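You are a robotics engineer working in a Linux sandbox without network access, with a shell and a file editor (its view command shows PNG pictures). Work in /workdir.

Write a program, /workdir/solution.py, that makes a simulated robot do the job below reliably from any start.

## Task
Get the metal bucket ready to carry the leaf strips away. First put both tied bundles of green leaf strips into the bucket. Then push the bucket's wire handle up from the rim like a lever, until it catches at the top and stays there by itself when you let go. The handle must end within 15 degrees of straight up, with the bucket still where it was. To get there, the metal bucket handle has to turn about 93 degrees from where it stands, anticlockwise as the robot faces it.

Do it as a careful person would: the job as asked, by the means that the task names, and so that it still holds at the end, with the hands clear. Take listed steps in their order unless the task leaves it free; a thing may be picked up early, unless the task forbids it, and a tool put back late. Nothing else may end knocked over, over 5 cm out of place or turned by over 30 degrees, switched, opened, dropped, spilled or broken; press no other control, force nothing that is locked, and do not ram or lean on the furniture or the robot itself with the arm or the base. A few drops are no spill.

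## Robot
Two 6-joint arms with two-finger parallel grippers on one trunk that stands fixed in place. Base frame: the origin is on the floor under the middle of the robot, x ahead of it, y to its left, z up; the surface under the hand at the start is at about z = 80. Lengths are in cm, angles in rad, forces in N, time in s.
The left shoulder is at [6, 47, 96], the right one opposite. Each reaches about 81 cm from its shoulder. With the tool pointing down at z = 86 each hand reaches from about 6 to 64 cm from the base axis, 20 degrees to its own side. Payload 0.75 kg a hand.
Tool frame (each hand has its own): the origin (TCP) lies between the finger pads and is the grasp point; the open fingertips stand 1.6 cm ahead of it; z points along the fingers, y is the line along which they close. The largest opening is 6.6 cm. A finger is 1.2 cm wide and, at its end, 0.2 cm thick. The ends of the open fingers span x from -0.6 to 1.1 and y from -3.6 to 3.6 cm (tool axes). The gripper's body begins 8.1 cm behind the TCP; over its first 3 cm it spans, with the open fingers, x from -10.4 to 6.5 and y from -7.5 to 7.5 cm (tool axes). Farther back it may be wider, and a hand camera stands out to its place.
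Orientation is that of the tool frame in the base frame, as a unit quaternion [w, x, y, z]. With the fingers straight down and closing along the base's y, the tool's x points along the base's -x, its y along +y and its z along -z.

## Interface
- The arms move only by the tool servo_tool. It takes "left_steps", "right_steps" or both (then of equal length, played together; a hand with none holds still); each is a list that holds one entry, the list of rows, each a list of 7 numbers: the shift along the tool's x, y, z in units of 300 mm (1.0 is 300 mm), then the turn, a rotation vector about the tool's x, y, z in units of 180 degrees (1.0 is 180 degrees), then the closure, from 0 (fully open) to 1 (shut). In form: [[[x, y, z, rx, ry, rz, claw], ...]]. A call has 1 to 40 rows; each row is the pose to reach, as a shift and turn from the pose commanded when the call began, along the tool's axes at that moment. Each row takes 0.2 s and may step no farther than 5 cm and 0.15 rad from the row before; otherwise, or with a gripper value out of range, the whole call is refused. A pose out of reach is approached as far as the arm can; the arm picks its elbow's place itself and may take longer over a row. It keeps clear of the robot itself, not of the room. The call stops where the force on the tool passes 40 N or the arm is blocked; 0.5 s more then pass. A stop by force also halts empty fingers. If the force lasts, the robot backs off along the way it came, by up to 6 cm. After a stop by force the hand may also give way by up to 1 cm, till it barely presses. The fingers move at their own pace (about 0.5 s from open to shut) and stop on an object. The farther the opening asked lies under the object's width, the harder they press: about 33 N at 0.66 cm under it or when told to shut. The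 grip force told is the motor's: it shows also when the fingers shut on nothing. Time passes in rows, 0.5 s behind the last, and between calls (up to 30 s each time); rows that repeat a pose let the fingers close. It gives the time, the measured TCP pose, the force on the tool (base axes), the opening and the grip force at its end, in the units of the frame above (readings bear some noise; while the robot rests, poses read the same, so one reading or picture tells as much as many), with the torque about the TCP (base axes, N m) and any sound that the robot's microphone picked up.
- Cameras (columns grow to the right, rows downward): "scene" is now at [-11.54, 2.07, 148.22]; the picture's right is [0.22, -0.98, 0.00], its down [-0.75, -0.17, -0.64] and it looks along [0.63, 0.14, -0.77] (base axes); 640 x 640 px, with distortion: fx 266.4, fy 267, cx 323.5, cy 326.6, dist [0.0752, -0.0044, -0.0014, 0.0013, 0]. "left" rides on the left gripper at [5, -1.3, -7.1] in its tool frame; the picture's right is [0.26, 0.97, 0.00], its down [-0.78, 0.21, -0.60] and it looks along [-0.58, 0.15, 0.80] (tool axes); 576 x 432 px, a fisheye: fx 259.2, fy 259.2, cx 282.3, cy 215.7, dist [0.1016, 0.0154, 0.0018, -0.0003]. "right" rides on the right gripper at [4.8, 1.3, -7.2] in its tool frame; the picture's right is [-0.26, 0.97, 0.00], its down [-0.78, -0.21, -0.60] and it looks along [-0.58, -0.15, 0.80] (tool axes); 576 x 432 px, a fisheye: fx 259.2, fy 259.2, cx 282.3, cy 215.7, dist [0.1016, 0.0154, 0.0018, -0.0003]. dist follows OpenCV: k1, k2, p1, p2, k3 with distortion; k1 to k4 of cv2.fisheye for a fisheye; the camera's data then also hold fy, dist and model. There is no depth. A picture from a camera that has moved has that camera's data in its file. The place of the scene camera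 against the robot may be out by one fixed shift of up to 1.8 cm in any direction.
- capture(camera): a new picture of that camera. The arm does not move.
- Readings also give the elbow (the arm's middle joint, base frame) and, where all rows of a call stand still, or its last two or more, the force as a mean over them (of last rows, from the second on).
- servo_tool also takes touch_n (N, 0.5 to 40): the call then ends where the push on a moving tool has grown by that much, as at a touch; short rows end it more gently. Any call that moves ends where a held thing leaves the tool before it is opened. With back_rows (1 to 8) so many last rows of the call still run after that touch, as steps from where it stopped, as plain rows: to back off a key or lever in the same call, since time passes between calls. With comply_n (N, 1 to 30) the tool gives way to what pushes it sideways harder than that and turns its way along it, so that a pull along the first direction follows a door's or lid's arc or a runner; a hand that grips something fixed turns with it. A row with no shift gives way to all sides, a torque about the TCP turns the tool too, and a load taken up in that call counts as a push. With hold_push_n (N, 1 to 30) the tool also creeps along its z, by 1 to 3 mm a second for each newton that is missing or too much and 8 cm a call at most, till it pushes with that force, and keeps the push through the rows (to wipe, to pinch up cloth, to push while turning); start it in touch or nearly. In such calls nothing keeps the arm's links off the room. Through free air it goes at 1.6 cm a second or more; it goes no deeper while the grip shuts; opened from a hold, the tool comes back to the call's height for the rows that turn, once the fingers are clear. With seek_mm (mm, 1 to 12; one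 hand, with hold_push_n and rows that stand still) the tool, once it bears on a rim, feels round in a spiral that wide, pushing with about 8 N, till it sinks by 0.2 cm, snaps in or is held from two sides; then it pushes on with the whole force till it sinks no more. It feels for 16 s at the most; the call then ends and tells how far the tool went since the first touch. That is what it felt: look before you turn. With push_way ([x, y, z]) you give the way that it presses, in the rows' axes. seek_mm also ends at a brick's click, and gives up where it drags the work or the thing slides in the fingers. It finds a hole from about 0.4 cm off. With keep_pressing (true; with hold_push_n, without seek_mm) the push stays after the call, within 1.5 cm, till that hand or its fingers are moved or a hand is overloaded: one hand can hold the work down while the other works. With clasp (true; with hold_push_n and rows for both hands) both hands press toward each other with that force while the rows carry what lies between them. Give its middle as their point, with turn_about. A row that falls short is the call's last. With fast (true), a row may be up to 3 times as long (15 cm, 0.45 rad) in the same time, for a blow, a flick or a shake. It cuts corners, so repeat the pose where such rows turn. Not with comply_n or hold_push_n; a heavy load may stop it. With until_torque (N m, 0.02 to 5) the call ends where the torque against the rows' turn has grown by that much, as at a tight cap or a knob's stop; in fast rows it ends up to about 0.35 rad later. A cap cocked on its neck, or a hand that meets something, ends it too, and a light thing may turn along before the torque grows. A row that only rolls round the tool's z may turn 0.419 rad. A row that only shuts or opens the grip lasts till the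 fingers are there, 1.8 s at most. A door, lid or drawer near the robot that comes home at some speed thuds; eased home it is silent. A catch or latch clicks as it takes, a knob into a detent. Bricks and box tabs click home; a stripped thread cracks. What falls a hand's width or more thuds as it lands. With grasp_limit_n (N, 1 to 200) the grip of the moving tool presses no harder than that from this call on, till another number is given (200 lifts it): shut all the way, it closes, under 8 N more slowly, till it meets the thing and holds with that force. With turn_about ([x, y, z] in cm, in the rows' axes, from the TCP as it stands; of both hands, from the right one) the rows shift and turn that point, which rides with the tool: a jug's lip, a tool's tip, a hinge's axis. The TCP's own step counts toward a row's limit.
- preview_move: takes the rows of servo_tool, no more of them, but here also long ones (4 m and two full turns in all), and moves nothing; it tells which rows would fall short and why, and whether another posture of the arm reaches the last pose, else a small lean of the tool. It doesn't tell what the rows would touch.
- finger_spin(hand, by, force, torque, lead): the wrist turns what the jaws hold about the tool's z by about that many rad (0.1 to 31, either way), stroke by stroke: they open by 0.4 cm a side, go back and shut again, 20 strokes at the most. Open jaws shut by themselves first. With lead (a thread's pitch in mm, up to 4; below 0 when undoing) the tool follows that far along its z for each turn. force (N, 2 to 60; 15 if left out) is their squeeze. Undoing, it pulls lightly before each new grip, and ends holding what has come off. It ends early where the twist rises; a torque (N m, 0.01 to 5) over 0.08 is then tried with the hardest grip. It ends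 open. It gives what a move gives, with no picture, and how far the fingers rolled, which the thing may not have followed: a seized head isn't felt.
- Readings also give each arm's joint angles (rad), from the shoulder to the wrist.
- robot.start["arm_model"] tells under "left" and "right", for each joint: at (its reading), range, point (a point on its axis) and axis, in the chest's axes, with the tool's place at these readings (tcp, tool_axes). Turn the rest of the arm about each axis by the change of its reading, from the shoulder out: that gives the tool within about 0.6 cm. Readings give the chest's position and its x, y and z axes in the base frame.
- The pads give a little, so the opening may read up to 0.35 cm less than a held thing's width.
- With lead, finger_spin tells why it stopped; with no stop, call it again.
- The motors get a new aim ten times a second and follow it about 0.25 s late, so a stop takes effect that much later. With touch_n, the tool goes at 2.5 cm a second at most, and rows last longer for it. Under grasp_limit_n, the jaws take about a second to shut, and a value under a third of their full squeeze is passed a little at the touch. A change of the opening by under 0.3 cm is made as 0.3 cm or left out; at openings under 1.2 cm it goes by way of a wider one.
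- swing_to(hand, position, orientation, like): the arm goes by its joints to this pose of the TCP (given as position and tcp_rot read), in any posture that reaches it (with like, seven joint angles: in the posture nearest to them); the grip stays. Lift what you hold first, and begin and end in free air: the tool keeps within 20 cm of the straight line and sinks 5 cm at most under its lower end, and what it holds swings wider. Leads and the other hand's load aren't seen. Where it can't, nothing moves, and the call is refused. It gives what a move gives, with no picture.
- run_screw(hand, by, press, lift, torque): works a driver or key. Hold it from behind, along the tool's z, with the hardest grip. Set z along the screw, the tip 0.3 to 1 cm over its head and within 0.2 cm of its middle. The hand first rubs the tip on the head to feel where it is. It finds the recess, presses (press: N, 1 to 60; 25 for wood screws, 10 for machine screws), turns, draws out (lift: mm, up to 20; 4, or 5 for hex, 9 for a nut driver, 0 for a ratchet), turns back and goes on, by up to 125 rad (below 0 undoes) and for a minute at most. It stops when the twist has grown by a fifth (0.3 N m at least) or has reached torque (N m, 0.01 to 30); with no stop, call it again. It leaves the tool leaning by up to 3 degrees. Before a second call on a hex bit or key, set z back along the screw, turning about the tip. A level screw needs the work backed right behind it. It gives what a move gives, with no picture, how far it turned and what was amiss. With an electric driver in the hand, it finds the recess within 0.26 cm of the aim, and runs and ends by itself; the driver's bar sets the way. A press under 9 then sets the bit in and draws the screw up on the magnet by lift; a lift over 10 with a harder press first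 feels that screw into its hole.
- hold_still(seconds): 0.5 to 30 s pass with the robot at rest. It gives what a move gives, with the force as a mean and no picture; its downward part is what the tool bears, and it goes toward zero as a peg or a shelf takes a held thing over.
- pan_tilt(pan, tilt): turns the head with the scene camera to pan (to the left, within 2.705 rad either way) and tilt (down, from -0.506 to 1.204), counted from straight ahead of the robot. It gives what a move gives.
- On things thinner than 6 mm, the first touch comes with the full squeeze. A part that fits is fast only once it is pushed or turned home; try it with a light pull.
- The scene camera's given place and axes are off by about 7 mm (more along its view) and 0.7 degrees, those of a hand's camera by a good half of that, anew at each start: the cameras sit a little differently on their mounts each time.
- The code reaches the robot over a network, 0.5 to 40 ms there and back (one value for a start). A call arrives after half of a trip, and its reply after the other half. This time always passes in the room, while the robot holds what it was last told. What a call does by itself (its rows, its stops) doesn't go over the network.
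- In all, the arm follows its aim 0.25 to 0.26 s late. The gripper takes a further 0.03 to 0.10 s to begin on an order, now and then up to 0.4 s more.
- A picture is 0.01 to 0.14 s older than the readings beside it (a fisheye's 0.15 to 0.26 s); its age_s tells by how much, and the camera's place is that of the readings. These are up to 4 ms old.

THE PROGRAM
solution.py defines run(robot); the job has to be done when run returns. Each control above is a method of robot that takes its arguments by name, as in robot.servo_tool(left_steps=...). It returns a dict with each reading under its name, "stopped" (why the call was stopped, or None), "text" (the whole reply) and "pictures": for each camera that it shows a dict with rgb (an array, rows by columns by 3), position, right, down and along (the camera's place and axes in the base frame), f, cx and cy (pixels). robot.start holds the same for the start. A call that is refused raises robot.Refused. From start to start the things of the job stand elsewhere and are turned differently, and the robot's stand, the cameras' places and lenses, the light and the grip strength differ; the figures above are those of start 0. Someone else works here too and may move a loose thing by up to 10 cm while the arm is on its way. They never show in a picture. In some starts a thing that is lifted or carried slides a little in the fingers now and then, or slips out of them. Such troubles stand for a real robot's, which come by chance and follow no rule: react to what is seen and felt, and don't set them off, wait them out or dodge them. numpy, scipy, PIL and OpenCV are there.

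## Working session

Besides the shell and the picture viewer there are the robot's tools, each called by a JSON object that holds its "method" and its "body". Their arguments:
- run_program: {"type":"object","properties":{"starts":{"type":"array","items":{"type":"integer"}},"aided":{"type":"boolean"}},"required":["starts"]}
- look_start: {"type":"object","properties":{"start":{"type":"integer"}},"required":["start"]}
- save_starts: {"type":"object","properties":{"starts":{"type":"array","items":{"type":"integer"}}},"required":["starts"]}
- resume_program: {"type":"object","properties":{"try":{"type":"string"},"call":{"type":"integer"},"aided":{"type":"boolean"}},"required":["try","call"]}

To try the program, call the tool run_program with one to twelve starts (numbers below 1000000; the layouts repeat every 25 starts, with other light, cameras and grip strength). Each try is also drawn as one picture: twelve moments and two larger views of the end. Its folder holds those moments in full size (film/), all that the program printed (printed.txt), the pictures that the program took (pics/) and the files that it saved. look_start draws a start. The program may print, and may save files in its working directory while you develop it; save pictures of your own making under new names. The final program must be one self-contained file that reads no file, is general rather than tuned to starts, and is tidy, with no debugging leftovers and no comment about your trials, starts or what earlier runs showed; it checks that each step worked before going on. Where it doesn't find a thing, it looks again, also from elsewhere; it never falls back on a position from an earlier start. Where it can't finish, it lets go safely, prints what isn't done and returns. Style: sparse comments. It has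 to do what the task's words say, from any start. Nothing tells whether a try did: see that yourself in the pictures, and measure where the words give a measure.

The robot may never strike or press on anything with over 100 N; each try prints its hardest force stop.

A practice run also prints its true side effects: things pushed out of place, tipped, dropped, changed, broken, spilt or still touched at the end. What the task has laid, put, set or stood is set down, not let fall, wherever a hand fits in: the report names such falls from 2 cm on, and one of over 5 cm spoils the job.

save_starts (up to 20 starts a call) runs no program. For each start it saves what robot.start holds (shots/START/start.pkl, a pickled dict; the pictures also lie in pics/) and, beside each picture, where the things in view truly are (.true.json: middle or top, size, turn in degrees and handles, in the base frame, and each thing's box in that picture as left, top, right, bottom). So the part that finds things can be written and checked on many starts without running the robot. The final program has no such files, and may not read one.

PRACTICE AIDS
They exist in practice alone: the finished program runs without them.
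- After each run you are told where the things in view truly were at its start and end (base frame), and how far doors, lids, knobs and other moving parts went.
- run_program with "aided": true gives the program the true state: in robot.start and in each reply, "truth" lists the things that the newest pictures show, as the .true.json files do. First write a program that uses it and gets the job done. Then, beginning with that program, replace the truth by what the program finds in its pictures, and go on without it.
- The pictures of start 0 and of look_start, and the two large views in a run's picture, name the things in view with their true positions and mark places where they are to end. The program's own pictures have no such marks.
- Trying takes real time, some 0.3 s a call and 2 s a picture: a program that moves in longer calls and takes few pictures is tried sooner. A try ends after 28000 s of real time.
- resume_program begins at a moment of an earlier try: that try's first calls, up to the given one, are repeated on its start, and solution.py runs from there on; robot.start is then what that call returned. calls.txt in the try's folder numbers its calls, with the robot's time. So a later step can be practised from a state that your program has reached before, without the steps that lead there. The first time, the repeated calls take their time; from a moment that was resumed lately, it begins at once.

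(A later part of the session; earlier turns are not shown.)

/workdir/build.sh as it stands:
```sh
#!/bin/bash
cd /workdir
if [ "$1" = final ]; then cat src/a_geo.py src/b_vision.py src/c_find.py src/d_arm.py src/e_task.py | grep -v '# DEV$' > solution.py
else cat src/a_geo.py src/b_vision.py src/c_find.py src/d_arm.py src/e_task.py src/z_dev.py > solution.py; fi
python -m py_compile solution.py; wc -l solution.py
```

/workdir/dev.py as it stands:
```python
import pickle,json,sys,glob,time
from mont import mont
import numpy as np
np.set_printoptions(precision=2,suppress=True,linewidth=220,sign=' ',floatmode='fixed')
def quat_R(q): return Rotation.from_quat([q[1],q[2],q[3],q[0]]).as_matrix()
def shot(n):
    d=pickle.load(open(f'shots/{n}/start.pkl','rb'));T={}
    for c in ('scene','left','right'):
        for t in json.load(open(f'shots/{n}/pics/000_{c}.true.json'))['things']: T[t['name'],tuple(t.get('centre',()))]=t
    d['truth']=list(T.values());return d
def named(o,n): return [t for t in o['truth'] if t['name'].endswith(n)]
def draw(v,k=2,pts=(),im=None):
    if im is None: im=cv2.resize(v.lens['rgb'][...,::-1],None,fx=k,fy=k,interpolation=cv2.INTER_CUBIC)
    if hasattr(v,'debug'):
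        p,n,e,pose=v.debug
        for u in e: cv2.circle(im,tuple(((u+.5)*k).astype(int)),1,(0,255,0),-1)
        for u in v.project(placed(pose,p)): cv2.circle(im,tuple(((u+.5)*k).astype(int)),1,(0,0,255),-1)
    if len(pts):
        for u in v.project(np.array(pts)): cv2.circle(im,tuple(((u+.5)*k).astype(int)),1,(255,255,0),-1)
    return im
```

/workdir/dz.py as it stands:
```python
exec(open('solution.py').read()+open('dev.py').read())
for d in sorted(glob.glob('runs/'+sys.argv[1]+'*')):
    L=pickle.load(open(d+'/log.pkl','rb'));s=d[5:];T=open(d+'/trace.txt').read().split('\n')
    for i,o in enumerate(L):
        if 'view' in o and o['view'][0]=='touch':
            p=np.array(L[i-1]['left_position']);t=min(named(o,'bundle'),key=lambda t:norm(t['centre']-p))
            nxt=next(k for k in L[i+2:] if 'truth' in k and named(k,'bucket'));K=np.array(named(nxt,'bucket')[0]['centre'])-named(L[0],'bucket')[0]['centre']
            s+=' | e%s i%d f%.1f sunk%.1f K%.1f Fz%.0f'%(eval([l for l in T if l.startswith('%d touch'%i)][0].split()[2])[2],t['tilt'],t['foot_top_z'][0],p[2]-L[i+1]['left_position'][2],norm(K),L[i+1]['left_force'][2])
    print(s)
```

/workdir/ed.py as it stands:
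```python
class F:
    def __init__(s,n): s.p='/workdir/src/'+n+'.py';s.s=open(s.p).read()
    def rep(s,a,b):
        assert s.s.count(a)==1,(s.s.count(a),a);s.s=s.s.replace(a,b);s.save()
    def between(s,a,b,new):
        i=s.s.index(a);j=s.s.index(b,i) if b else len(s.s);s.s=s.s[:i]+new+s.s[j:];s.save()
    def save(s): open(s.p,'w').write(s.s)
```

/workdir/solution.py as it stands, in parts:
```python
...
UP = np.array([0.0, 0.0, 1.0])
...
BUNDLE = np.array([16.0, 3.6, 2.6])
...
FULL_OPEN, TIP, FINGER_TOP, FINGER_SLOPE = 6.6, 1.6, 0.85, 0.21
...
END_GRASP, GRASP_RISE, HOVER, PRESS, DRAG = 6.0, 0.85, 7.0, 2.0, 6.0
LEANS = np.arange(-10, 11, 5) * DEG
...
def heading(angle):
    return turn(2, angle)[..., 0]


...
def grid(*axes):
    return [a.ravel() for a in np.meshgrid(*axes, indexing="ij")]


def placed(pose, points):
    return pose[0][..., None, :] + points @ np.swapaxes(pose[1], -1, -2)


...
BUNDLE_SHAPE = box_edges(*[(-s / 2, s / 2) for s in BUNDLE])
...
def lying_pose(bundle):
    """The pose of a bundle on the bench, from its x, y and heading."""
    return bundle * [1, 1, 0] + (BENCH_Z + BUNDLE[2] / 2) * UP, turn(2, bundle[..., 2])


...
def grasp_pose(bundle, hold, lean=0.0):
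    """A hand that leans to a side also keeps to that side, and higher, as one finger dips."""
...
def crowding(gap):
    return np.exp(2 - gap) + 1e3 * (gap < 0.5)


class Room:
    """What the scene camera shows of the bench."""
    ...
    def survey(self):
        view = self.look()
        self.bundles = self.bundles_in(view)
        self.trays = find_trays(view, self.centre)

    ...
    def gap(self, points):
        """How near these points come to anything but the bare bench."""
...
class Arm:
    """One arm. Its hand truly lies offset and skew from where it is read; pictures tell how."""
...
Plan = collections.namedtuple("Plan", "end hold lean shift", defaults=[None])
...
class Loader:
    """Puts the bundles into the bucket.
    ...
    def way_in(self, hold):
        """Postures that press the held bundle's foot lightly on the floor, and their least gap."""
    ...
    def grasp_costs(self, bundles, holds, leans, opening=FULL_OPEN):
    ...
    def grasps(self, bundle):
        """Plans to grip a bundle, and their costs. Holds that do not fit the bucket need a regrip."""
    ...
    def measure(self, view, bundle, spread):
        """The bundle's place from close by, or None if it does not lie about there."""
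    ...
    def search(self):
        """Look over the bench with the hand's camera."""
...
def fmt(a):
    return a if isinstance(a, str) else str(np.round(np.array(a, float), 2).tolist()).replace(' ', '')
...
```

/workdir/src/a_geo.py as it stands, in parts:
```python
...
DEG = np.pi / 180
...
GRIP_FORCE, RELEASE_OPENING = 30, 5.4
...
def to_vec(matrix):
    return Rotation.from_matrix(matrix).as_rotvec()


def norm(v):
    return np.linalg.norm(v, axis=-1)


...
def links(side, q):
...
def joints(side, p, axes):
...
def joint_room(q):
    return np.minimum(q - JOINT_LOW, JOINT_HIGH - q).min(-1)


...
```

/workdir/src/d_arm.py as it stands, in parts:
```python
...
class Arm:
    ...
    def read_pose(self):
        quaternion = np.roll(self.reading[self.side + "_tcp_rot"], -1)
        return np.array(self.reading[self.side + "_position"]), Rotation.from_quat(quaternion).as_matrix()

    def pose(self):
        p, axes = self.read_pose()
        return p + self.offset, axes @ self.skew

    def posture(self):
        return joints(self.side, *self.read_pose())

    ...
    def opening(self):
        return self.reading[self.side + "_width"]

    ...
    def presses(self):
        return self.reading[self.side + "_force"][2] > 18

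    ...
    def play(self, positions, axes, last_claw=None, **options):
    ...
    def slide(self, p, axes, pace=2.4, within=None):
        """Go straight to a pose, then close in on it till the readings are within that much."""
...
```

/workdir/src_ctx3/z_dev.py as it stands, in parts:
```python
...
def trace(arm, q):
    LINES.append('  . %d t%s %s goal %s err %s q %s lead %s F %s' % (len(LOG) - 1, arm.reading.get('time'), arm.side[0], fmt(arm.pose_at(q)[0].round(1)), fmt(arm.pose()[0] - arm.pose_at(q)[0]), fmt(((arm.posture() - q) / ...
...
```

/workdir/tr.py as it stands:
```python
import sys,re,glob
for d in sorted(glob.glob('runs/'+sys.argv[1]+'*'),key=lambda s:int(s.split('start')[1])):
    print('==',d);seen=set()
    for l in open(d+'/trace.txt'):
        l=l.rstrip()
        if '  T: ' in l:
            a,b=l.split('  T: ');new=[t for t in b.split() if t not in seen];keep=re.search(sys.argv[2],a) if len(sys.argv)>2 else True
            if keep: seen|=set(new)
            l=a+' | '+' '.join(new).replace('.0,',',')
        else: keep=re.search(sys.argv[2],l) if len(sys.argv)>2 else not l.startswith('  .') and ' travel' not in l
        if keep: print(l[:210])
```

```bash
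cd /workdir && rm -rf src_ctx4 && cp -r src src_ctx4 && python tr.py 015_start22 '.' | sed -n 28,75p | cut -c1-200; python tr.py 015_start3 '.' | grep -B14 -A4 shove | cut -c1-200
```

```text
19 scene [35.32,-2.37,0.95] [0.86,0.91]
  . 20 t37.4 l goal [37.1,-5.4,114.6] err [-0.08,0.01,0.15] q [-0.1,-0.3,0.3,0.0,-0.3,0.1] lead [-1.5,-0.3] F [1.0,-3.6,7.0]
21 hold [6.05,0.9,28.25] [6.1,0.9,28.02] 3.2 | b[38,-3.1,109.3,54,70,101.3]
  . 22 t39.9 l goal [37.8,-6.6,103.9] err [-0.09,-0.27,-0.56] q [-0.3,0.7,-0.2,0.2,-0.2,-0.2] lead [-1.5,-0.0] F [11.5,-20.7,5.4]
23 hold [6.1,0.9,28.02] [6.13,0.76,28.62] 3.2 | b[38.4,-4.1,98,64,63,90.3]
  . 24 t42.1 l goal [37.8,-6.6,95.6] err [-0.05,0.07,-0.25] q [0.0,0.1,0.3,-0.1,-0.1,-0.1] lead [-2.0,-0.0] F [-4.6,6.4,2.0]
25 hold [6.13,0.76,28.62] [6.18,0.78,30.33] 3.2 | b[38.2,-3.5,90,67,60,82.3]
  . 26 t43.6 l goal [37.9,-6.7,94.1] err [0.13,0.06,-0.18] q [0.1,0.2,0.0,0.3,-0.1,0.1] lead [-2.0,-0.1] F [-2.3,3.2,2.7]
27 touch [0.13,0.06,-0.18] | b[38.4,-3.5,88.7,68,59,81.0]
  . 28 t46.3 l goal [37.8,-6.6,90.6] err [0.13,0.09,-0.08] q [-0.0,0.0,0.1,0.7,-0.2,-0.2] lead [-2.0,-0.1] F [-3.0,2.3,4.1]
  . 29 t51.1 l goal [36.2,-4.0,126.2] err [-0.01,-0.13,-0.19] q [-0.2,0.5,-0.6,0.2,0.5,0.1] lead [-2.0,-0.1] F [4.0,-4.4,8.9]
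29 left travel 1.0 lack 0.0 gap 14.33
  . 30 t56.5 l goal [30.4,45.7,116.0] err [-0.21,-0.2,0.62] q [-0.0,-1.4,-0.1,-0.6,-0.7,-0.1] lead [-2.0,-0.5] F [11.0,-1.0,9.1]
31 scene [35.25,-2.36,1.08] [0.86,0.91]
31 bundles [46.0,28.0,-90.0]
31 grasp 5.59 [46.0,28.0] 90.0 0.0 -15.0 -10.0 [-6.0,0.0,0.0]
31 left travel 1.0 lack 0.0 gap 3.73
  . 32 t64.0 l goal [45.0,28.0,91.3] err [-0.21,0.45,0.13] q [0.5,-0.8,0.9,-0.3,-0.2,0.5] lead [-1.2,-0.5] F [-11.2,7.5,0.1]
33 measure [46.56,27.32] [-85.62,-0.22,-0.01] [-0.01,0.02] 1.0 | 
  . 35 t69.6 l goal [45.6,27.2,85.3] err [0.06,0.04,0.01] q [-0.0,0.0,0.0,0.3,-0.1,-0.4] lead [-1.2,0.2] F [-10.8,7.4,2.3]
  . 36 t70.8 l goal [45.6,27.2,83.9] err [0.12,-0.1,0.44] q [-0.1,-0.4,-0.2,0.2,0.2,-0.3] lead [-1.2,0.2] F [2.4,-2.5,8.9]
  . 37 t71.9 l goal [45.6,27.2,83.5] err [0.29,-0.08,0.73] q [0.0,-0.7,-0.3,0.2,0.3,-0.2] lead [-1.2,0.2] F [-0.5,-4.0,14.0]
  . 38 t74.7 l goal [39.6,27.2,83.5] err [-0.03,0.08,-0.24] q [-0.0,0.5,-0.1,0.2,0.2,-0.3] lead [-1.2,0.2] F [12.2,-9.4,-6.0]
39 shove | b[45.4,28.5,81.8,-86,90,80.0]
  . 40 t76.7 l goal [39.6,27.3,90.3] err [-0.21,-0.07,-0.3] q [-0.0,0.3,0.1,-0.6,0.0,0.2] lead [-1.2,0.2] F [-1.0,1.2,-8.8]
42 grasp 2.39 [44.5,28.5] 97.5 6.0 35.0 -10.0 0.0
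42 left travel 1.0 lack 0.0 gap 3.95
  . 43 t82.0 l goal [43.1,34.4,89.6] err [0.17,0.13,0.25] q [0.2,-0.2,-0.2,0.1,0.1,-0.3] lead [-1.5,0.2] F [14.2,-0.4,-3.5]
44 measure [46.85,26.77] [-83.57,-0.1,-0.4] [-0.07,-0.07] 0.86 | 
44 grasp 4.14 [46.85,26.77] 96.43 0.0 15.0 -10.0 [-6.0,0.0,0.0]
44 left travel 1.0 lack 0.0 gap 4.47
  . 45 t88.9 l goal [45.9,26.7,91.3] err [0.03,0.03,0.06] q [0.1,-0.1,0.1,-0.3,-0.2,0.2] lead [-1.3,0.2] F [-9.3,4.7,0.7]
46 measure [45.14,27.81] [-83.92,0.1,0.14] [-0.18,-0.15] 0.76 | 
46 grasp 2.54 [45.14,27.81] 96.08 6.0 35.0 -10.0 0.0
46 left travel 1.0 lack 0.0 gap 3.31
  . 47 t91.8 l goal [43.8,33.7,89.6] err [-0.03,-0.02,-0.01] q [-0.0,0.0,-0.1,0.3,0.2,0.0] lead [-1.3,0.3] F [14.3,-1.5,-5.4]
48 measure [46.71,26.7] [-83.8,-0.05,-0.23] [-0.1,-0.08] 0.92 | 
  . 49 t95.6 l goal [45.4,32.6,86.1] err [0.09,-0.16,0.19] q [-0.1,-0.0,-0.4,0.2,0.4,-0.4] lead [-1.4,0.3] F [-11.5,2.0,4.2]
50 measure [46.89,27.01] [96.28,0.15,0.03] [-0.13,-0.09] 0.9 | 
  . 51 t97.5 l goal [45.6,32.9,82.6] err [0.14,-0.03,0.66] q [0.1,-0.9,0.0,0.1,0.3,-0.7] lead [-1.4,0.3] F [-4.3,3.2,17.8]
  . 52 t98.6 l goal [45.6,32.9,82.6] err [0.15,0.02,0.67] q [0.3,-0.9,0.3,-0.9,0.3,0.1] lead [-1.4,1.0] F [-8.3,5.4,22.5]
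53 measure [47.34,27.53] [96.72,0.02,0.0] [-0.05,-0.04] 0.83 | 
54 !! stopped in row 1 (left hand): the force on the tool passed its limit at 50 N (the readings are from after the stop); the commanded pose is now the measured one
  . 55 t101.5 l goal [45.6,32.9,89.6] err [-0.21,0.01,-0.01] q [-0.1,-0.3,0.3,0.4,-0.1,-0.8] lead [-1.4,1.0] F [-1.1,0.9,-10.3]
55 PRINT Setback: stopped in row 1 (left hand): the force on the tool passed its limit at 50 N (the readings are from after the stop); the commanded pose is now the measured one
56 hold [5.54,1.94,35.0] [5.82,1.9,31.0] 2.24 | b[44.8,28.4,88.5,-85,102,86.3]
56 way in 2.95 [4.0,30.0]
56 left travel 120.0 lack 0.0 gap 3.25
  . 36 t56.7 l goal [38.5,-4.9,91.1] err [0.12,-0.04,0.8] q [0.1,-0.8,0.2,-0.0,-0.3,0.1] lead [-1.3,-0.6] F [1.6,-3.5,6.3]
  . 37 t61.3 l goal [36.1,-1.0,126.3] err [0.09,-0.39,-1.22] q [-0.1,0.7,0.8,0.0,-0.0,0.1] lead [-1.3,-0.6] F [-1.2,3.9,-11.6]
37 left travel 1.0 lack 0.0 gap 14.01
  . 38 t66.7 l goal [29.6,47.9,116.1] err [0.15,-0.35,0.33] q [-0.3,-0.2,-0.5,-0.7,-0.3,-0.2] lead [-1.3,-1.1] F [12.8,-0.9,7.5]
39 scene [35.9,-0.71,0.09] [0.79,0.93]
39 bundles [45.5,29.0,82.5]
39 grasp 5.28 [45.5,29.0] 82.5 0.0 -15.0 -10.0 [-6.0,0.0,0.0]
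39 left travel 1.0 lack 0.0 gap 4.02
  . 40 t73.6 l goal [44.5,29.1,91.3] err [0.38,0.13,1.37] q [0.4,-1.5,-0.5,-0.1,0.2,0.6] lead [-1.1,-1.1] F [-13.2,8.1,-0.2]
41 measure [45.6,29.97] [80.32,0.25,-0.02] [0.08,0.01] 1.0 | 
  . 43 t79.2 l goal [44.6,30.1,85.3] err [0.23,0.08,0.57] q [0.1,-0.8,0.0,0.4,-0.1,-0.7] lead [-1.1,-0.3] F [1.0,-1.0,7.0]
  . 44 t80.3 l goal [44.6,30.1,85.3] err [-0.05,-0.05,-0.09] q [-0.1,0.2,-0.1,-0.1,0.1,-0.4] lead [-1.1,0.3] F [-0.8,1.3,2.4]
  . 45 t81.5 l goal [44.6,30.1,83.9] err [0.23,-0.02,0.64] q [0.0,-0.6,-0.3,0.2,0.5,0.1] lead [-1.1,0.1] F [-0.6,-2.4,11.8]
  . 46 t84.2 l goal [38.6,30.1,83.9] err [0.59,-0.02,0.62] q [0.3,-0.5,-0.7,0.5,0.3,0.0] lead [-1.1,0.1] F [13.6,-8.1,4.7]
47 shove | b[40.5,27.7,81.2,-99,0,79.9]
  . 48 t86.2 l goal [39.2,30.1,91.5] err [0.11,0.11,-0.43] q [0.2,0.7,-0.0,0.2,-0.2,-0.0] lead [-1.1,0.1] F [-0.7,-0.8,-10.9]
50 grasp 0.78 [40.0,30.0] 82.5 6.0 30.0 -5.0 0.0
50 left travel 1.0 lack 0.0 gap 5.15
  . 51 t91.5 l goal [40.5,36.0,89.4] err [-0.01,-0.16,0.24] q [-0.2,-0.3,-0.0,-0.1,0.1,-0.3] lead [-1.7,0.1] F [2.3,-0.2,6.4]
```

```bash
cd /workdir && cat > /tmp/e.py <<'E'
from ed import F
e=F('d_arm')
e.rep("""        if last_claw is not None:
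            self.claw = claws[-2:] = last_claw
""","""        if last_claw is not None:
            claws[-2:] = last_claw
""")
e.rep("""            self.aim = p[-1], m[-1]

    def grip(self, claw):
        self.play(np.array([self.aim[0]] * 2), np.array([self.aim[1]] * 2), claw, grasp_limit_n=GRIP_FORCE)
""","""            self.aim, self.claw = (p[-1], m[-1]), claw[-1]

    def grip(self, claw):
        self.claw = claw
        self.play(np.array([self.aim[0]] * 2), np.array([self.aim[1]] * 2), grasp_limit_n=GRIP_FORCE)
""")
e.between("    def follow(","    def slide(",'''    def led(self, rows):
        """Poses to ask for, leading each joint by what it has been trailing the way it goes."""
        aim, aims = joints(self.side, *self.aim), []
        for before, row in zip(rows, rows[1:]):
            self.way = np.where(abs(row - before) > 5e-4, row > before, self.way)
            goal = row + self.lead[self.way, range(6)]
            p, axes = links(self.side, np.array([aim, goal]))["tool"]
            parts = int(max(norm(p[1] - p[0]) / 4.5, norm(to_vec(axes[0].T @ axes[1])) / 0.135)) + 1
            aims.extend(np.linspace(aim, goal, parts + 1)[1:])
            aim = goal
        return links(self.side, np.array(aims))["tool"]

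    def follow(self, postures, pace=2.4, learn=True, last_claw=None, start=None):
        """Go through these postures by about pace cm a row."""
        path = np.vstack([self.posture() if start is None else start, postures])
        fine = np.vstack([path[:1]] + [np.linspace(a, b, 21)[1:] for a, b in zip(path, path[1:])])
        p, axes = links(self.side, fine)["tool"]
        turns = norm(to_vec(np.swapaxes(axes[:-1], 1, 2) @ axes[1:]))
        efforts = [norm(np.diff(p, axis=0)) / pace, turns / 0.1, abs(np.diff(fine, axis=0)).max(1) / 0.15]
        done = np.r_[0, np.cumsum(np.max(efforts, 0) + 1e-9)]
        speeds = np.r_[0, 0.5, np.ones(int(done[-1])), 0.6, 0.3]
        times = np.cumsum(speeds) / speeds.sum() * done[-1]
        try:
            self.play(*self.led(np.stack([np.interp(times, done, joint) for joint in fine.T], -1)), last_claw)
        except Trouble:
            # The stretched arm's friction can read as a push, so it goes on while it gains ground.
            reached = norm(p[:-1] - self.read_pose()[0]).argmin()
            if stretch(self.posture()) == 0 or norm(p[reached] - p[0]) < 0.4:
                raise
            return self.follow(path[reached // 20 + 1:], min(pace, 1.2), learn, last_claw)
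        trace(self, path[-1])  # DEV
        if learn and not self.presses():
            self.lead[self.way, range(6)] += 0.8 * (path[-1] - self.posture()).clip(-DEG, DEG)
            self.lead = self.lead.clip(-3.5 * DEG, 3.5 * DEG)

''')
e=F('a_geo')
e.rep('''def box_edges(''','''def stretch(q):
    return (1 - q[..., 2]).clip(0)


def box_edges(''')
e.rep("7.0, 2.0, 6.0","7.0, 2.0, 7.0")
e=F('e_task')
e.rep("+ 0.1 * (back + abs(rise)) + 2 * swing\n","+ 0.1 * (back + abs(rise)) + 2 * swing + 3 * stretch(q)\n")
e.rep("+ 0.5 * (0.25 - joint_room(q)).clip(0)\n","+ 0.5 * (0.25 - joint_room(q)).clip(0) + 0.6 * stretch(q)\n")
e.rep("""        if arm.pose()[0][2] - near_z > 0.9:
            deep = near + (deep - near) * min(1, 1.3 / (near_z - deep_z))""","""        if arm.pose()[0][2] - near_z > 1.0:
            deep = near + (deep - near) * 0.5 / (near_z - deep_z)""")
e.rep("self.laid += arm.claw < 1","self.laid += arm.opening() > 4.8")
E
python /tmp/e.py 2>&1 || PYTHONPATH=. python /tmp/e.py; ./build.sh; python dz.py 01; cat t19.py; cat t18.py
```

```text
1247 solution.py
010_start12
010_start14
010_start20
010_start4
010_start7
010_start9
011_start12 | e-1.0 i45 f80.4 sunk0.0 K0.0 Fz2 | e-1.32 i51 f80.3 sunk0.3 K0.0 Fz-3
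011_start14 | e-0.17 i54 f80.6 sunk0.4 K0.0 Fz2 | e2.23 i74 f82.9 sunk-0.1 K0.0 Fz5
011_start16 | e-1.47 i48 f80.3 sunk0.4 K0.0 Fz4 | e-1.56 i46 f80.3 sunk-0.0 K0.0 Fz1
011_start2 | e-1.38 i44 f80.3 sunk0.0 K0.0 Fz-2 | e-1.01 i52 f80.3 sunk0.0 K0.0 Fz-3
011_start22 | e-0.81 i57 f80.3 sunk1.4 K0.0 Fz4 | e-0.91 i53 f80.4 sunk1.0 K0.1 Fz3
011_start3 | e-0.91 i57 f80.3 sunk1.3 K0.0 Fz4 | e-1.02 i54 f80.8 sunk0.1 K0.0 Fz6
012_start12 | e-2.09 i45 f80.4 sunk0.0 K0.0 Fz4 | e-0.45 i57 f80.3 sunk0.0 K0.0 Fz2
012_start14 | e-0.62 i52 f80.5 sunk0.0 K0.0 Fz9 | e2.06 i78 f82.8 sunk2.0 K0.0 Fz4
012_start22 | e-2.14 i47 f80.3 sunk0.5 K0.0 Fz3 | e-2.26 i41 f80.4 sunk0.2 K0.3 Fz4
012_start3 | e-2.01 i40 f80.4 sunk0.7 K0.0 Fz-2 | e-1.54 i53 f80.3 sunk1.1 K0.4 Fz4
exec(open('solution.py').read()+open('dev.py').read())
class Fake:
    def __init__(s,n): s.start=shot(n)
    def capture(s,camera): return s.start
for n in map(int,sys.argv[1:]):
  s=f'{n:2d}';show=False
  for true in (1,0):
    r=Fake(n);room=Room(r);room.survey();K=np.r_[named(r.start,'bucket')[0]['centre'][:2],0];arm=Arm(r,room,'left')
    if true:
        room.centre=K;d=abs(CELLS-K[:2]-[30.5,35.5])-[16,12];room.trays=(norm(d.clip(0))+d.max(-1).clip(None,0)).astype(np.float32)
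        B=[np.r_[t['centre'][:2],t['yaw']*DEG] for t in named(r.start,'bundle')]
    else: B=room.bundles;arm.offset=room.centre-K
    B.sort(key=lambda b:-norm(b[:2]-K[:2]))
    L=Loader(arm);L.hover=lambda *a:0;arm.align=lambda o:True;L.sight_bucket();s+=' ##'
    for i,b in enumerate(B):
        room.bundles=B[i+1:];t=time.time();P,c=L.plans(b);p=P[c.argmin()];show=True
        s+=f' | {c.min():.1f} y{(b[2]+p.end)/DEG:.0f} a{p.hold[0]:.1f} t{p.hold[2]/DEG:.0f} l{p.lean/DEG:.0f}'+('' if p.shift is None else f' SH{fmt(p.shift[:2].round(1))} {time.time()-t:.1f}s')
  if show: print(s)
exec(open('solution.py').read()+open('dev.py').read())
class Fake:
    def __init__(s,n): s.start=shot(n)
    def capture(s,camera): return s.start
# lowest TCP height reachable for a given gap, fine grid
for n in (14,4,12,3):
    r=Fake(n);room=Room(r);room.survey();room.centre=np.r_[named(r.start,'bucket')[0]['centre'][:2],0];arm=Arm(r,room,'left');L=Loader(arm)
    az=L.outward(room.centre);out,pitch=grid(np.arange(-5,7,.2),np.arange(10,60,1)*DEG);ax=tool_axes(az,pitch,26*DEG)
    for low in ((.42,.3) if n==14 else (.42,)):
        JOINT_LOW[2]=low;s=f'{n} el>{low} '
        for z in (96,95,94,93,92,91,90):
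            q=arm.solve(room.centre+np.outer(out,heading(az))+z*UP,ax);ok=(joint_room(q)>0)&(norm(arm.pose_at(q)[0]-(room.centre+np.outer(out,heading(az))+z*UP))<.05);g=np.full(len(q),-9.);g[ok]=room.bucket_gap(arm.whole(q[ok],NOTHING,5.4));k=g.argmax()
            s+=f'| z{z} g{g[k]:.1f} o{out[k]:.1f} p{pitch[k]/DEG:.0f} '
        print(s)
for t in (20,25,30,35,40,45,50):
    print(t,[round(FLOOR_Z-(tool_axes(0,p*DEG,26*DEG)[2]@load_of(np.array([6,1.8,t*DEG])).T).min(),1) for p in (25,30,35)],end='; ')Traceback (most recent call last):
  File "/workdir/dz.py", line 3, in <module>
    L=pickle.load(open(d+'/log.pkl','rb'));s=d[5:];T=open(d+'/trace.txt').read().split('\n')
                  ~~~~^^^^^^^^^^^^^^^^^^^
FileNotFoundError: [Errno 2] No such file or directory: 'runs/013_start14/log.pkl'
```

```bash
cd /workdir && cat > /tmp/e.py <<'E'
from ed import F
e=F('e_task')
e.between("    def plans(self, bundle):","    def measure(",'''    def plans(self, bundle):
        """The grasps and, for a bundle that is hemmed in, the drags that free it."""
        plans, costs = self.grasps(bundle)
        hemmed_in = costs.min() > 4
        ends, tilts, leans = grid([0, np.pi], np.arange(-15, 31, 15) * DEG, LEANS)
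        holds = np.stack(np.broadcast_arrays(0, BUNDLE[2] / 2 + TIP - 0.3, tilts), -1)
        for way in np.arange(0, 360, 45) * DEG:
            shift, cost = DRAG * heading(way), np.full(len(holds), np.inf)
            after, pressed = bundle + shift, bundle - TRAIL * shift + np.outer(ends, UP)
            if hemmed_in and after[0] > self.room.centre[0] - 5:
                cost = (sum(self.grasp_costs(b, holds, leans, 0.0) for b in (pressed, pressed + shift))
                        + 1.5 + np.sin(way - bundle[2]) ** 2 + abs(tilts - 10 * DEG) + self.grasps(after)[1].min()
                        + crowding(self.room.gap(placed(lying_pose(after), BUNDLE_SHAPE))))
            plans += [Plan(*press, shift) for press in zip(ends, holds, leans)]
            costs = np.r_[costs, cost]
        return plans, costs

''')
e.rep('''        """Press the shut fingertips lightly on a bundle and draw it aside."""
        arm = self.arm
        p, axes = grasp_pose(bundle, hold, lean)
''','''        """Draw a bundle aside, the shut fingertips pressing behind its middle lest it roll over."""
        arm = self.arm
        p, axes = grasp_pose(bundle - TRAIL * shift, hold, lean)
''')
e.rep('''            middle, frame = lying_pose(bundle)
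            self.hold =''','''            if arm.presses():
                arm.slide(arm.pose()[0] + 0.4 * UP, axes)
            middle, frame = lying_pose(bundle)
            self.hold =''')
e=F('a_geo')
e.rep("END_GRASP, GRASP_RISE, HOVER, PRESS, DRAG = 6.0, 0.85, 7.0, 2.0, 7.0","END_GRASP, GRASP_RISE, HOVER, PRESS = 6.0, 0.85, 7.0, 2.0\nDRAG, TRAIL = 7.0, 0.11")
E
PYTHONPATH=. python /tmp/e.py; ./build.sh
cat > t22.py <<'E'
exec(open('solution.py').read().replace('0.6 * stretch(q)','W * stretch(q)')+open('dev.py').read())
class Fake:
    def __init__(s,n): s.start=shot(n)
    def capture(s,camera): return s.start
for n in (14,4,12,3,22):
  for W in (0,.6,2):
    r=Fake(n);room=Room(r);room.survey();room.centre=np.r_[named(r.start,'bucket')[0]['centre'][:2],0];arm=Arm(r,room,'left');L=Loader(arm)
    s=f'{n} W{W}'
    for t in (25,30,35):
        path,g=L.way_in(np.array([6,.85,t*DEG]));s+=f' | t{t} g{g:.1f} {L.info[0]:.1f},{L.info[1]:.0f} el{fmt(path[3::3,2])}'
    print(s)
E
python t22.py; python t19.py 3 22
python - <<'E'
import re,glob
# z error and Fz at the end of the descents to grasp
for d in sorted(glob.glob('/workdir/runs/01[0-5]*')):
    try: T=open(d+'/trace.txt').read().split('\n')
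    except: continue
    s=d[14:]
    for a,b in zip(T,T[1:]):
        m=re.search(r'l goal (\S+) err (\S+) .* F (\S+)',a)
        if m and eval(m[1])[2]<83 : s+=' | z%.1f e%.2f F%.0f'%(eval(m[1])[2],eval(m[2])[2],eval(m[3])[2])
    print(s)
E
```

```text
1251 solution.py
14 W0 | t25 g0.2 0.5,32 el[0.68,0.76,0.59,0.46,0.56] | t30 g0.4 0.0,30 el[0.84,0.72,0.53,0.45,0.48] | t35 g0.5 0.0,30 el[0.92,0.68,0.53,0.55,0.46]
14 W0.6 | t25 g0.2 0.5,32 el[0.99,0.99,0.7,0.52,0.56] | t30 g0.4 0.5,32 el[0.99,0.9,0.66,0.6,0.54] | t35 g0.4 0.5,32 el[1.0,0.91,0.66,0.55,0.52]
14 W2 | t25 g0.2 0.5,32 el[1.05,0.99,0.78,0.61,0.56] | t30 g0.4 0.5,32 el[0.99,1.0,0.84,0.6,0.54] | t35 g0.4 0.5,32 el[1.0,1.0,0.76,0.67,0.52]
4 W0 | t25 g0.8 2.0,30 el[0.82,0.77,0.72,0.79,0.82] | t30 g1.3 1.5,30 el[0.77,0.72,0.76,0.63,0.86] | t35 g1.8 1.5,28 el[0.72,0.82,0.71,0.62,0.76]
4 W0.6 | t25 g0.8 1.5,30 el[1.08,1.04,0.89,0.87,0.87] | t30 g1.3 1.5,30 el[1.14,1.01,0.85,0.83,0.86] | t35 g1.8 1.5,28 el[1.02,1.05,0.92,0.73,0.76]
4 W2 | t25 g0.8 1.5,30 el[1.08,1.1,1.02,0.98,0.87] | t30 g1.3 1.5,30 el[1.14,1.08,0.99,0.97,0.86] | t35 g1.7 1.5,30 el[1.02,1.05,1.0,1.01,0.85]
12 W0 | t25 g1.1 2.0,30 el[0.78,0.74,0.78,0.76,0.93] | t30 g1.5 2.0,30 el[0.73,0.68,0.73,0.71,0.91] | t35 g2.0 1.5,28 el[0.83,0.78,0.67,0.65,0.87]
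12 W0.6 | t25 g1.1 2.0,30 el[1.11,1.08,0.98,0.96,0.93] | t30 g1.5 2.0,30 el[1.02,1.06,0.94,0.93,0.91] | t35 g2.0 1.5,28 el[1.02,1.02,0.91,0.85,0.87]
12 W2 | t25 g1.1 2.0,30 el[1.11,1.08,0.98,1.01,0.93] | t30 g1.5 1.5,30 el[1.02,1.06,1.01,1.0,0.96] | t35 g1.9 2.0,30 el[1.09,1.02,1.01,0.99,0.91]
3 W0 | t25 g2.1 5.0,28 el[0.88,0.88,0.82,1.05,1.09] | t30 g2.5 5.0,30 el[0.83,0.82,0.76,1.01,1.14] | t35 g2.8 4.5,30 el[0.77,0.76,0.69,0.97,1.17]
3 W0.6 | t25 g2.1 5.0,28 el[1.09,1.09,1.04,1.05,1.09] | t30 g2.5 5.0,30 el[1.05,1.05,1.0,1.01,1.14] | t35 g2.8 4.5,30 el[1.11,1.11,1.06,1.07,1.17]
3 W2 | t25 g2.1 5.0,28 el[1.18,1.18,1.14,1.05,1.09] | t30 g2.5 5.0,30 el[1.05,1.05,1.0,1.01,1.14] | t35 g2.8 4.5,30 el[1.11,1.11,1.06,1.07,1.17]
22 W0 | t25 g2.1 5.0,28 el[0.88,0.88,0.82,1.05,1.09] | t30 g2.5 5.0,30 el[0.83,0.82,0.76,1.01,1.14] | t35 g2.8 4.5,30 el[0.77,0.76,0.69,0.97,1.17]
22 W0.6 | t25 g2.1 5.0,28 el[1.09,1.09,1.04,1.05,1.09] | t30 g2.5 5.0,30 el[1.05,1.05,1.0,1.01,1.14] | t35 g2.8 4.5,30 el[1.11,1.11,1.06,1.07,1.17]
22 W2 | t25 g2.1 5.0,28 el[1.18,1.18,1.14,1.05,1.09] | t30 g2.5 5.0,30 el[1.05,1.05,1.0,1.01,1.14] | t35 g2.8 4.5,30 el[1.11,1.11,1.06,1.07,1.17]
 3 ## | 0.3 y105 a6.0 t35 l0 | 5.4 y-98 a0.0 t15 l10 SH[-4.9,4.9] 1.9s ## | 0.3 y105 a6.0 t35 l0 | 5.5 y82 a-6.0 t0 l-10
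22 ## | 0.3 y284 a6.0 t35 l0 | 7.7 y-90 a0.0 t0 l10 SH[-4.9,4.9] 1.9s ## | 0.3 y-75 a6.0 t35 l0 | 6.9 y-90 a0.0 t30 l10 SH[-4.9,4.9] 2.0s
010_start12
010_start14
010_start20
010_start4
010_start7
010_start9
011_start12 | z82.4 e0.20 F6 | z82.1 e0.12 F6
011_start14 | z82.2 e0.10 F7 | z82.1 e0.16 F6
011_start16 | z82.4 e-0.04 F6 | z82.1 e0.06 F5
011_start2 | z82.1 e-0.02 F7 | z82.4 e0.12 F5
011_start22 | z82.1 e-0.08 F6 | z82.4 e-0.22 F18
011_start3 | z82.2 e0.01 F10 | z82.4 e0.15 F10 | z82.9 e0.07 F6 | z82.2 e0.30 F12 | z81.5 e0.93 F26 | z82.1 e0.04 F8
012_start12 | z82.2 e-0.16 F4 | z82.6 e0.01 F5 | z82.2 e0.01 F5 | z82.1 e-0.05 F4 | z82.2 e0.12 F6
012_start14 | z82.1 e0.07 F7 | z82.1 e-0.03 F6
012_start22 | z82.1 e0.37 F19 | z82.6 e0.07 F5 | z82.6 e-0.03 F5 | z82.6 e-0.29 F-6 | z82.6 e-0.13 F-8 | z82.6 e-0.11 F5 | z82.6 e-0.05 F5 | z82.6 e0.03 F-6 | z82.6 e0.02 F-8 | z82.4 e-0.16 F4
012_start3 | z82.1 e0.27 F12 | z82.6 e-0.01 F10 | z82.8 e0.08 F8 | z82.1 e0.38 F10 | z82.1 e0.03 F6
014_start12 | z82.1 e-0.01 F5 | z82.1 e-0.01 F7 | z82.1 e-0.03 F6 | z82.4 e0.05 F5
014_start14 | z82.1 e-0.04 F4 | z82.1 e-0.09 F7 | z82.2 e0.13 F5 | z82.4 e0.09 F6 | z82.2 e0.10 F6
014_start22 | z82.1 e-0.05 F6 | z82.6 e1.34 F21 | z82.6 e1.35 F18 | z82.6 e1.32 F24 | z82.6 e1.36 F22 | z82.6 e1.30 F22
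014_start3 | z82.4 e0.15 F13 | z82.6 e0.28 F14 | z82.1 e0.17 F8 | z82.1 e0.07 F9
015_start1 | z82.4 e-0.02 F8 | z82.6 e0.69 F6 | z82.6 e0.13 F4 | z82.1 e0.10 F4 | z82.1 e0.05 F6
015_start22 | z82.1 e-0.04 F6 | z82.6 e0.66 F18 | z82.6 e0.67 F22
015_start3 | z82.2 e0.02 F7 | z82.4 e-0.03 F5
015_start4 | z82.1 e0.06 F6 | z82.1 e0.05 F6
```

```bash
cd /workdir && cat > /tmp/e.py <<'E'
from ed import F
e=F('e_task')
e.rep("0.6 * stretch(q)","2 * stretch(q)")
e.rep("            if arm.presses():\n                arm.slide(arm.pose()[0] + 0.4","            if arm.presses() and arm.pose()[0][2] > p[2] + 0.2:\n                arm.slide(arm.pose()[0] + 0.4")
e=F('d_arm')
e.rep('[2] > 18','[2] > 16')
E
PYTHONPATH=. python /tmp/e.py; ./build.sh
```

```text
1251 solution.py
```

{"method": "run_program", "body": {"starts": [4,22,5,6,8,10], "aided": true}}

```text
start 4: the program ran to its end; ended at 166 s after 89 calls; force stops 1, the hardest at 40 N; side effects: none; picture: runs/016_start4/film.png
truly, at the start (base frame, cm): fresh strip bundle middle [44.3, 35.5, 81.3], turned 28.0 degrees; metal bucket middle [41.0, -7.0, 93.0], turned 0.0 degrees; fresh strip bundle middle [44.3, 19.7, 81.3], turned 170.0 degrees; metal bucket handle middle [41.0, -16.3, 103.5], turned to 93.0 degrees (shut 93.0, open -93.0)
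truly, at the end (base frame, cm): fresh strip bundle middle [37.9, -6.2, 81.7], turned -115.0 degrees; metal bucket middle [41.0, -7.0, 93.0], turned 0.0 degrees; fresh strip bundle middle [42.6, -8.2, 82.2], turned 52.0 degrees; metal bucket handle middle [41.0, -7.4, 113.3], turned to 2.8 degrees (shut 93.0, open -93.0)
truly, parts that move: metal bucket handle turns from 93 (shut) to -93 (open) degrees: 93 at the start, 2.8 to 93 on the way, 2.8 at the end; left bench drawer slides from 0 (shut) to 320 (open) mm: 0 at the start, 0 to 0 on the way, 0 at the end; part of a fresh leaf strip turns from 0 (shut) to 45 (open) degrees: 0 at the start, 0 to 0 on the way, 0 at the end; part of a fresh leaf strip turns from 0 (shut) to 45 (open) degrees: 0 at the start, 0 to 0 on the way, 0 at the end; part of a fresh leaf strip turns from 0 (shut) to 45 (open) degrees: 0 at the start, 0 to 0 on the way, 0 at the end; part of a fresh leaf strip turns from 0 (shut) to 45 (open) degrees: -0 at the start, -0 to -0 on the way, -0 at the end; part of a fresh leaf strip turns from 0 (shut) to 45 (open) degrees: -3.2 at the start, -3.2 to -3.2 on the way, -3.2 at the end; middle bench drawer slides from 0 (shut) to 320 (open) mm: 0 at the start, 0 to 0 on the way, 0 at the end
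Done: both bundles are in the bucket and its handle stands upright.

start 22: the program ran to its end; ended at 176 s after 100 calls; force stops 0; side effects: none; picture: runs/016_start22/film.png
truly, at the start (base frame, cm): fresh strip bundle middle [31.5, 42.6, 81.3], turned 104.0 degrees; metal bucket middle [36.0, -2.0, 93.0], turned 0.0 degrees; fresh strip bundle middle [47.2, 28.5, 81.3], turned -90.0 degrees; metal bucket handle middle [36.0, -11.3, 103.5], turned to 93.0 degrees (shut 93.0, open -93.0); leaf trimming middle [54.0, -48.5, 80.2], turned 25.0 degrees; part of a fresh leaf strip middle [52.2, -32.3, 80.4], turned to -3.8 degrees (shut 0.0, open 45.0); cabbage seedling middle [58.8, 37.8, 86.5], turned 0.0 degrees; part of a fresh leaf strip middle [52.1, -30.9, 80.2], turned to -3.8 degrees (shut 0.0, open 45.0)
truly, at the end (base frame, cm): fresh strip bundle middle [36.2, -3.1, 82.2], turned 79.0 degrees; metal bucket middle [35.9, -1.8, 93.0], turned -1.0 degrees; fresh strip bundle middle [34.0, -4.3, 85.1], turned 167.0 degrees; metal bucket handle middle [35.9, -2.4, 113.3], turned to 4.2 degrees (shut 93.0, open -93.0); leaf trimming middle [54.0, -48.5, 80.2], turned 25.0 degrees; part of a fresh leaf strip middle [52.2, -32.3, 80.4], turned to -3.8 degrees (shut 0.0, open 45.0)
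truly, parts that move: metal bucket handle turns from 93 (shut) to -93 (open) degrees: 93 at the start, 4.2 to 93 on the way, 4.2 at the end; part of a fresh leaf strip turns from 0 (shut) to 45 (open) degrees: -3.8 at the start, -3.8 to -3.8 on the way, -3.8 at the end; part of a fresh leaf strip turns from 0 (shut) to 45 (open) degrees: -3.8 at the start, -3.8 to -3.8 on the way, -3.8 at the end; left bench drawer slides from 0 (shut) to 320 (open) mm: 0 at the start, 0 to 0 on the way, 0 at the end; part of a fresh leaf strip turns from 0 (shut) to 45 (open) degrees: 3.8 at the start, 3.8 to 3.8 on the way, 3.8 at the end; part of a fresh leaf strip turns from 0 (shut) to 45 (open) degrees: 3.7 at the start, 3.7 to 3.7 on the way, 3.7 at the end; part of a fresh leaf strip turns from 0 (shut) to 45 (open) degrees: 3.2 at the start, 3.2 to 3.2 on the way, 3.2 at the end; part of a fresh leaf strip turns from 0 (shut) to 45 (open) degrees: -0 at the start, -0 to -0 on the way, -0 at the end
Setback: a bundle was not where it had been
Done: both bundles are in the bucket and its handle stands upright.

start 5: the program ran to its end; ended at 153 s after 84 calls; force stops 0; side effects: none; picture: runs/016_start5/film.png
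truly, at the start (base frame, cm): fresh strip bundle middle [46.8, 41.4, 81.3], turned -129.0 degrees; metal bucket middle [46.0, 3.0, 93.0], turned 0.0 degrees; fresh strip bundle middle [47.3, 26.8, 81.3], turned -173.0 degrees; metal bucket handle middle [46.0, -6.3, 103.5], turned to 93.0 degrees (shut 93.0, open -93.0)
truly, at the end (base frame, cm): fresh strip bundle middle [48.2, 2.2, 81.7], turned -100.0 degrees; metal bucket middle [45.9, 3.4, 93.0], turned -1.0 degrees; fresh strip bundle middle [43.9, 2.8, 83.7], turned 9.0 degrees; metal bucket handle middle [45.9, 3.6, 113.3], turned to -1.0 degrees (shut 93.0, open -93.0)
truly, parts that move: metal bucket handle turns from 93 (shut) to -93 (open) degrees: 93 at the start, -1 to 93 on the way, -1 at the end; left bench drawer slides from 0 (shut) to 320 (open) mm: 0 at the start, 0 to 0 on the way, 0 at the end; part of a fresh leaf strip turns from 0 (shut) to 45 (open) degrees: 3.7 at the start, 3.7 to 3.7 on the way, 3.7 at the end; part of a fresh leaf strip turns from 0 (shut) to 45 (open) degrees: 3.2 at the start, 3.2 to 3.2 on the way, 3.2 at the end; part of a fresh leaf strip turns from 0 (shut) to 45 (open) degrees: -0 at the start, -0 to -0 on the way, -0 at the end; part of a fresh leaf strip turns from 0 (shut) to 45 (open) degrees: -0 at the start, -0 to -0 on the way, -0 at the end; part of a fresh leaf strip turns from 0 (shut) to 45 (open) degrees: 2.5 at the start, 2.5 to 2.5 on the way, 2.5 at the end; part of a fresh leaf strip turns from 0 (shut) to 45 (open) degrees: 1.9 at the start, 1.9 to 1.9 on the way, 1.9 at the end
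Done: both bundles are in the bucket and its handle stands upright.

start 6: the program ran to its end; ended at 146 s after 81 calls; force stops 0; side effects: none; picture: runs/016_start6/film.png
truly, at the start (base frame, cm): fresh strip bundle middle [38.8, 36.6, 81.3], turned 25.0 degrees; metal bucket middle [41.0, -2.0, 93.0], turned 0.0 degrees; fresh strip bundle middle [42.6, 21.9, 81.3], turned -67.0 degrees; metal bucket handle middle [41.0, -11.3, 103.5], turned to 93.0 degrees (shut 93.0, open -93.0)
truly, at the end (base frame, cm): fresh strip bundle middle [43.7, -2.5, 81.7], turned 91.0 degrees; metal bucket middle [41.1, -1.7, 93.0], turned 0.0 degrees; fresh strip bundle middle [40.4, -3.9, 83.9], turned -165.0 degrees; metal bucket handle middle [41.1, -2.1, 113.3], turned to 2.5 degrees (shut 93.0, open -93.0)
truly, parts that move: metal bucket handle turns from 93 (shut) to -93 (open) degrees: 93 at the start, 2.5 to 93 on the way, 2.5 at the end; left bench drawer slides from 0 (shut) to 320 (open) mm: 0 at the start, 0 to 0 on the way, 0 at the end; part of a fresh leaf strip turns from 0 (shut) to 45 (open) degrees: 0 at the start, 0 to 0 on the way, 0 at the end; part of a fresh leaf strip turns from 0 (shut) to 45 (open) degrees: 0 at the start, 0 to 0 on the way, 0 at the end; part of a fresh leaf strip turns from 0 (shut) to 45 (open) degrees: 0 at the start, 0 to 0 on the way, 0 at the end; part of a fresh leaf strip turns from 0 (shut) to 45 (open) degrees: -0 at the start, -0 to -0 on the way, -0 at the end; part of a fresh leaf strip turns from 0 (shut) to 45 (open) degrees: -3.2 at the start, -3.2 to -3.2 on the way, -3.2 at the end; middle bench drawer slides from 0 (shut) to 320 (open) mm: 0 at the start, 0 to 0 on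 the way, 0 at the end
Done: both bundles are in the bucket and its handle stands upright.

start 8: the program ran to its end; ended at 152 s after 81 calls; force stops 0; side effects: none; picture: runs/016_start8/film.png
truly, at the start (base frame, cm): fresh strip bundle middle [40.1, 32.7, 81.3], turned 105.0 degrees; metal bucket middle [41.0, -2.0, 93.0], turned 0.0 degrees; fresh strip bundle middle [45.0, 21.0, 81.3], turned 0.0 degrees; metal bucket handle middle [41.0, -11.3, 103.5], turned to 93.0 degrees (shut 93.0, open -93.0)
truly, at the end (base frame, cm): fresh strip bundle middle [40.8, -2.1, 81.7], turned -103.0 degrees; metal bucket middle [41.0, -1.5, 93.0], turned -1.0 degrees; fresh strip bundle middle [41.1, -4.3, 84.3], turned 179.0 degrees; metal bucket handle middle [41.0, -2.0, 113.3], turned to 3.4 degrees (shut 93.0, open -93.0)
truly, parts that move: metal bucket handle turns from 93 (shut) to -93 (open) degrees: 93 at the start, 3.4 to 93 on the way, 3.4 at the end; left bench drawer slides from 0 (shut) to 320 (open) mm: 0 at the start, 0 to 0 on the way, 0 at the end; part of a fresh leaf strip turns from 0 (shut) to 45 (open) degrees: -0 at the start, -0 to -0 on the way, -0 at the end; part of a fresh leaf strip turns from 0 (shut) to 45 (open) degrees: 0 at the start, 0 to 0 on the way, 0 at the end; part of a fresh leaf strip turns from 0 (shut) to 45 (open) degrees: 0 at the start, 0 to 0 on the way, 0 at the end; part of a fresh leaf strip turns from 0 (shut) to 45 (open) degrees: 0 at the start, 0 to 0 on the way, 0 at the end; part of a fresh leaf strip turns from 0 (shut) to 45 (open) degrees: -0 at the start, -0 to -0 on the way, -0 at the end; part of a fresh leaf strip turns from 0 (shut) to 45 (open) degrees: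 -3.2 at the start, -3.2 to -3.2 on the way, -3.2 at the end
Done: both bundles are in the bucket and its handle stands upright.

start 10: the program ran to its end; ended at 157 s after 88 calls; force stops 0; side effects: none; picture: runs/016_start10/film.png
truly, at the start (base frame, cm): fresh strip bundle middle [41.1, 36.7, 81.3], turned 93.0 degrees; metal bucket middle [41.0, -2.0, 93.0], turned 0.0 degrees; fresh strip bundle middle [40.6, 18.5, 81.3], turned 2.0 degrees; metal bucket handle middle [41.0, -11.3, 103.5], turned to 93.0 degrees (shut 93.0, open -93.0)
truly, at the end (base frame, cm): fresh strip bundle middle [40.6, -3.0, 81.7], turned -133.0 degrees; metal bucket middle [41.1, -1.6, 93.0], turned 0.0 degrees; fresh strip bundle middle [39.9, 0.2, 84.6], turned 129.0 degrees; metal bucket handle middle [41.1, -1.3, 113.3], turned to -1.8 degrees (shut 93.0, open -93.0)
truly, parts that move: metal bucket handle turns from 93 (shut) to -93 (open) degrees: 93 at the start, -1.8 to 93 on the way, -1.8 at the end; left bench drawer slides from 0 (shut) to 320 (open) mm: 0 at the start, 0 to 0 on the way, 0 at the end; part of a fresh leaf strip turns from 0 (shut) to 45 (open) degrees: 3.8 at the start, 3.8 to 3.8 on the way, 3.8 at the end; part of a fresh leaf strip turns from 0 (shut) to 45 (open) degrees: 3.7 at the start, 3.7 to 3.7 on the way, 3.7 at the end; part of a fresh leaf strip turns from 0 (shut) to 45 (open) degrees: 3.2 at the start, 3.2 to 3.2 on the way, 3.2 at the end; part of a fresh leaf strip turns from 0 (shut) to 45 (open) degrees: -0 at the start, -0 to -0 on the way, -0 at the end; part of a fresh leaf strip turns from 0 (shut) to 45 (open) degrees: 0 at the start, 0 to 0 on the way, 0 at the end; part of a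 fresh leaf strip turns from 0 (shut) to 45 (open) degrees: 0 at the start, 0 to 0 on the way, 0 at the end
Done: both bundles are in the bucket and its handle stands upright.
```

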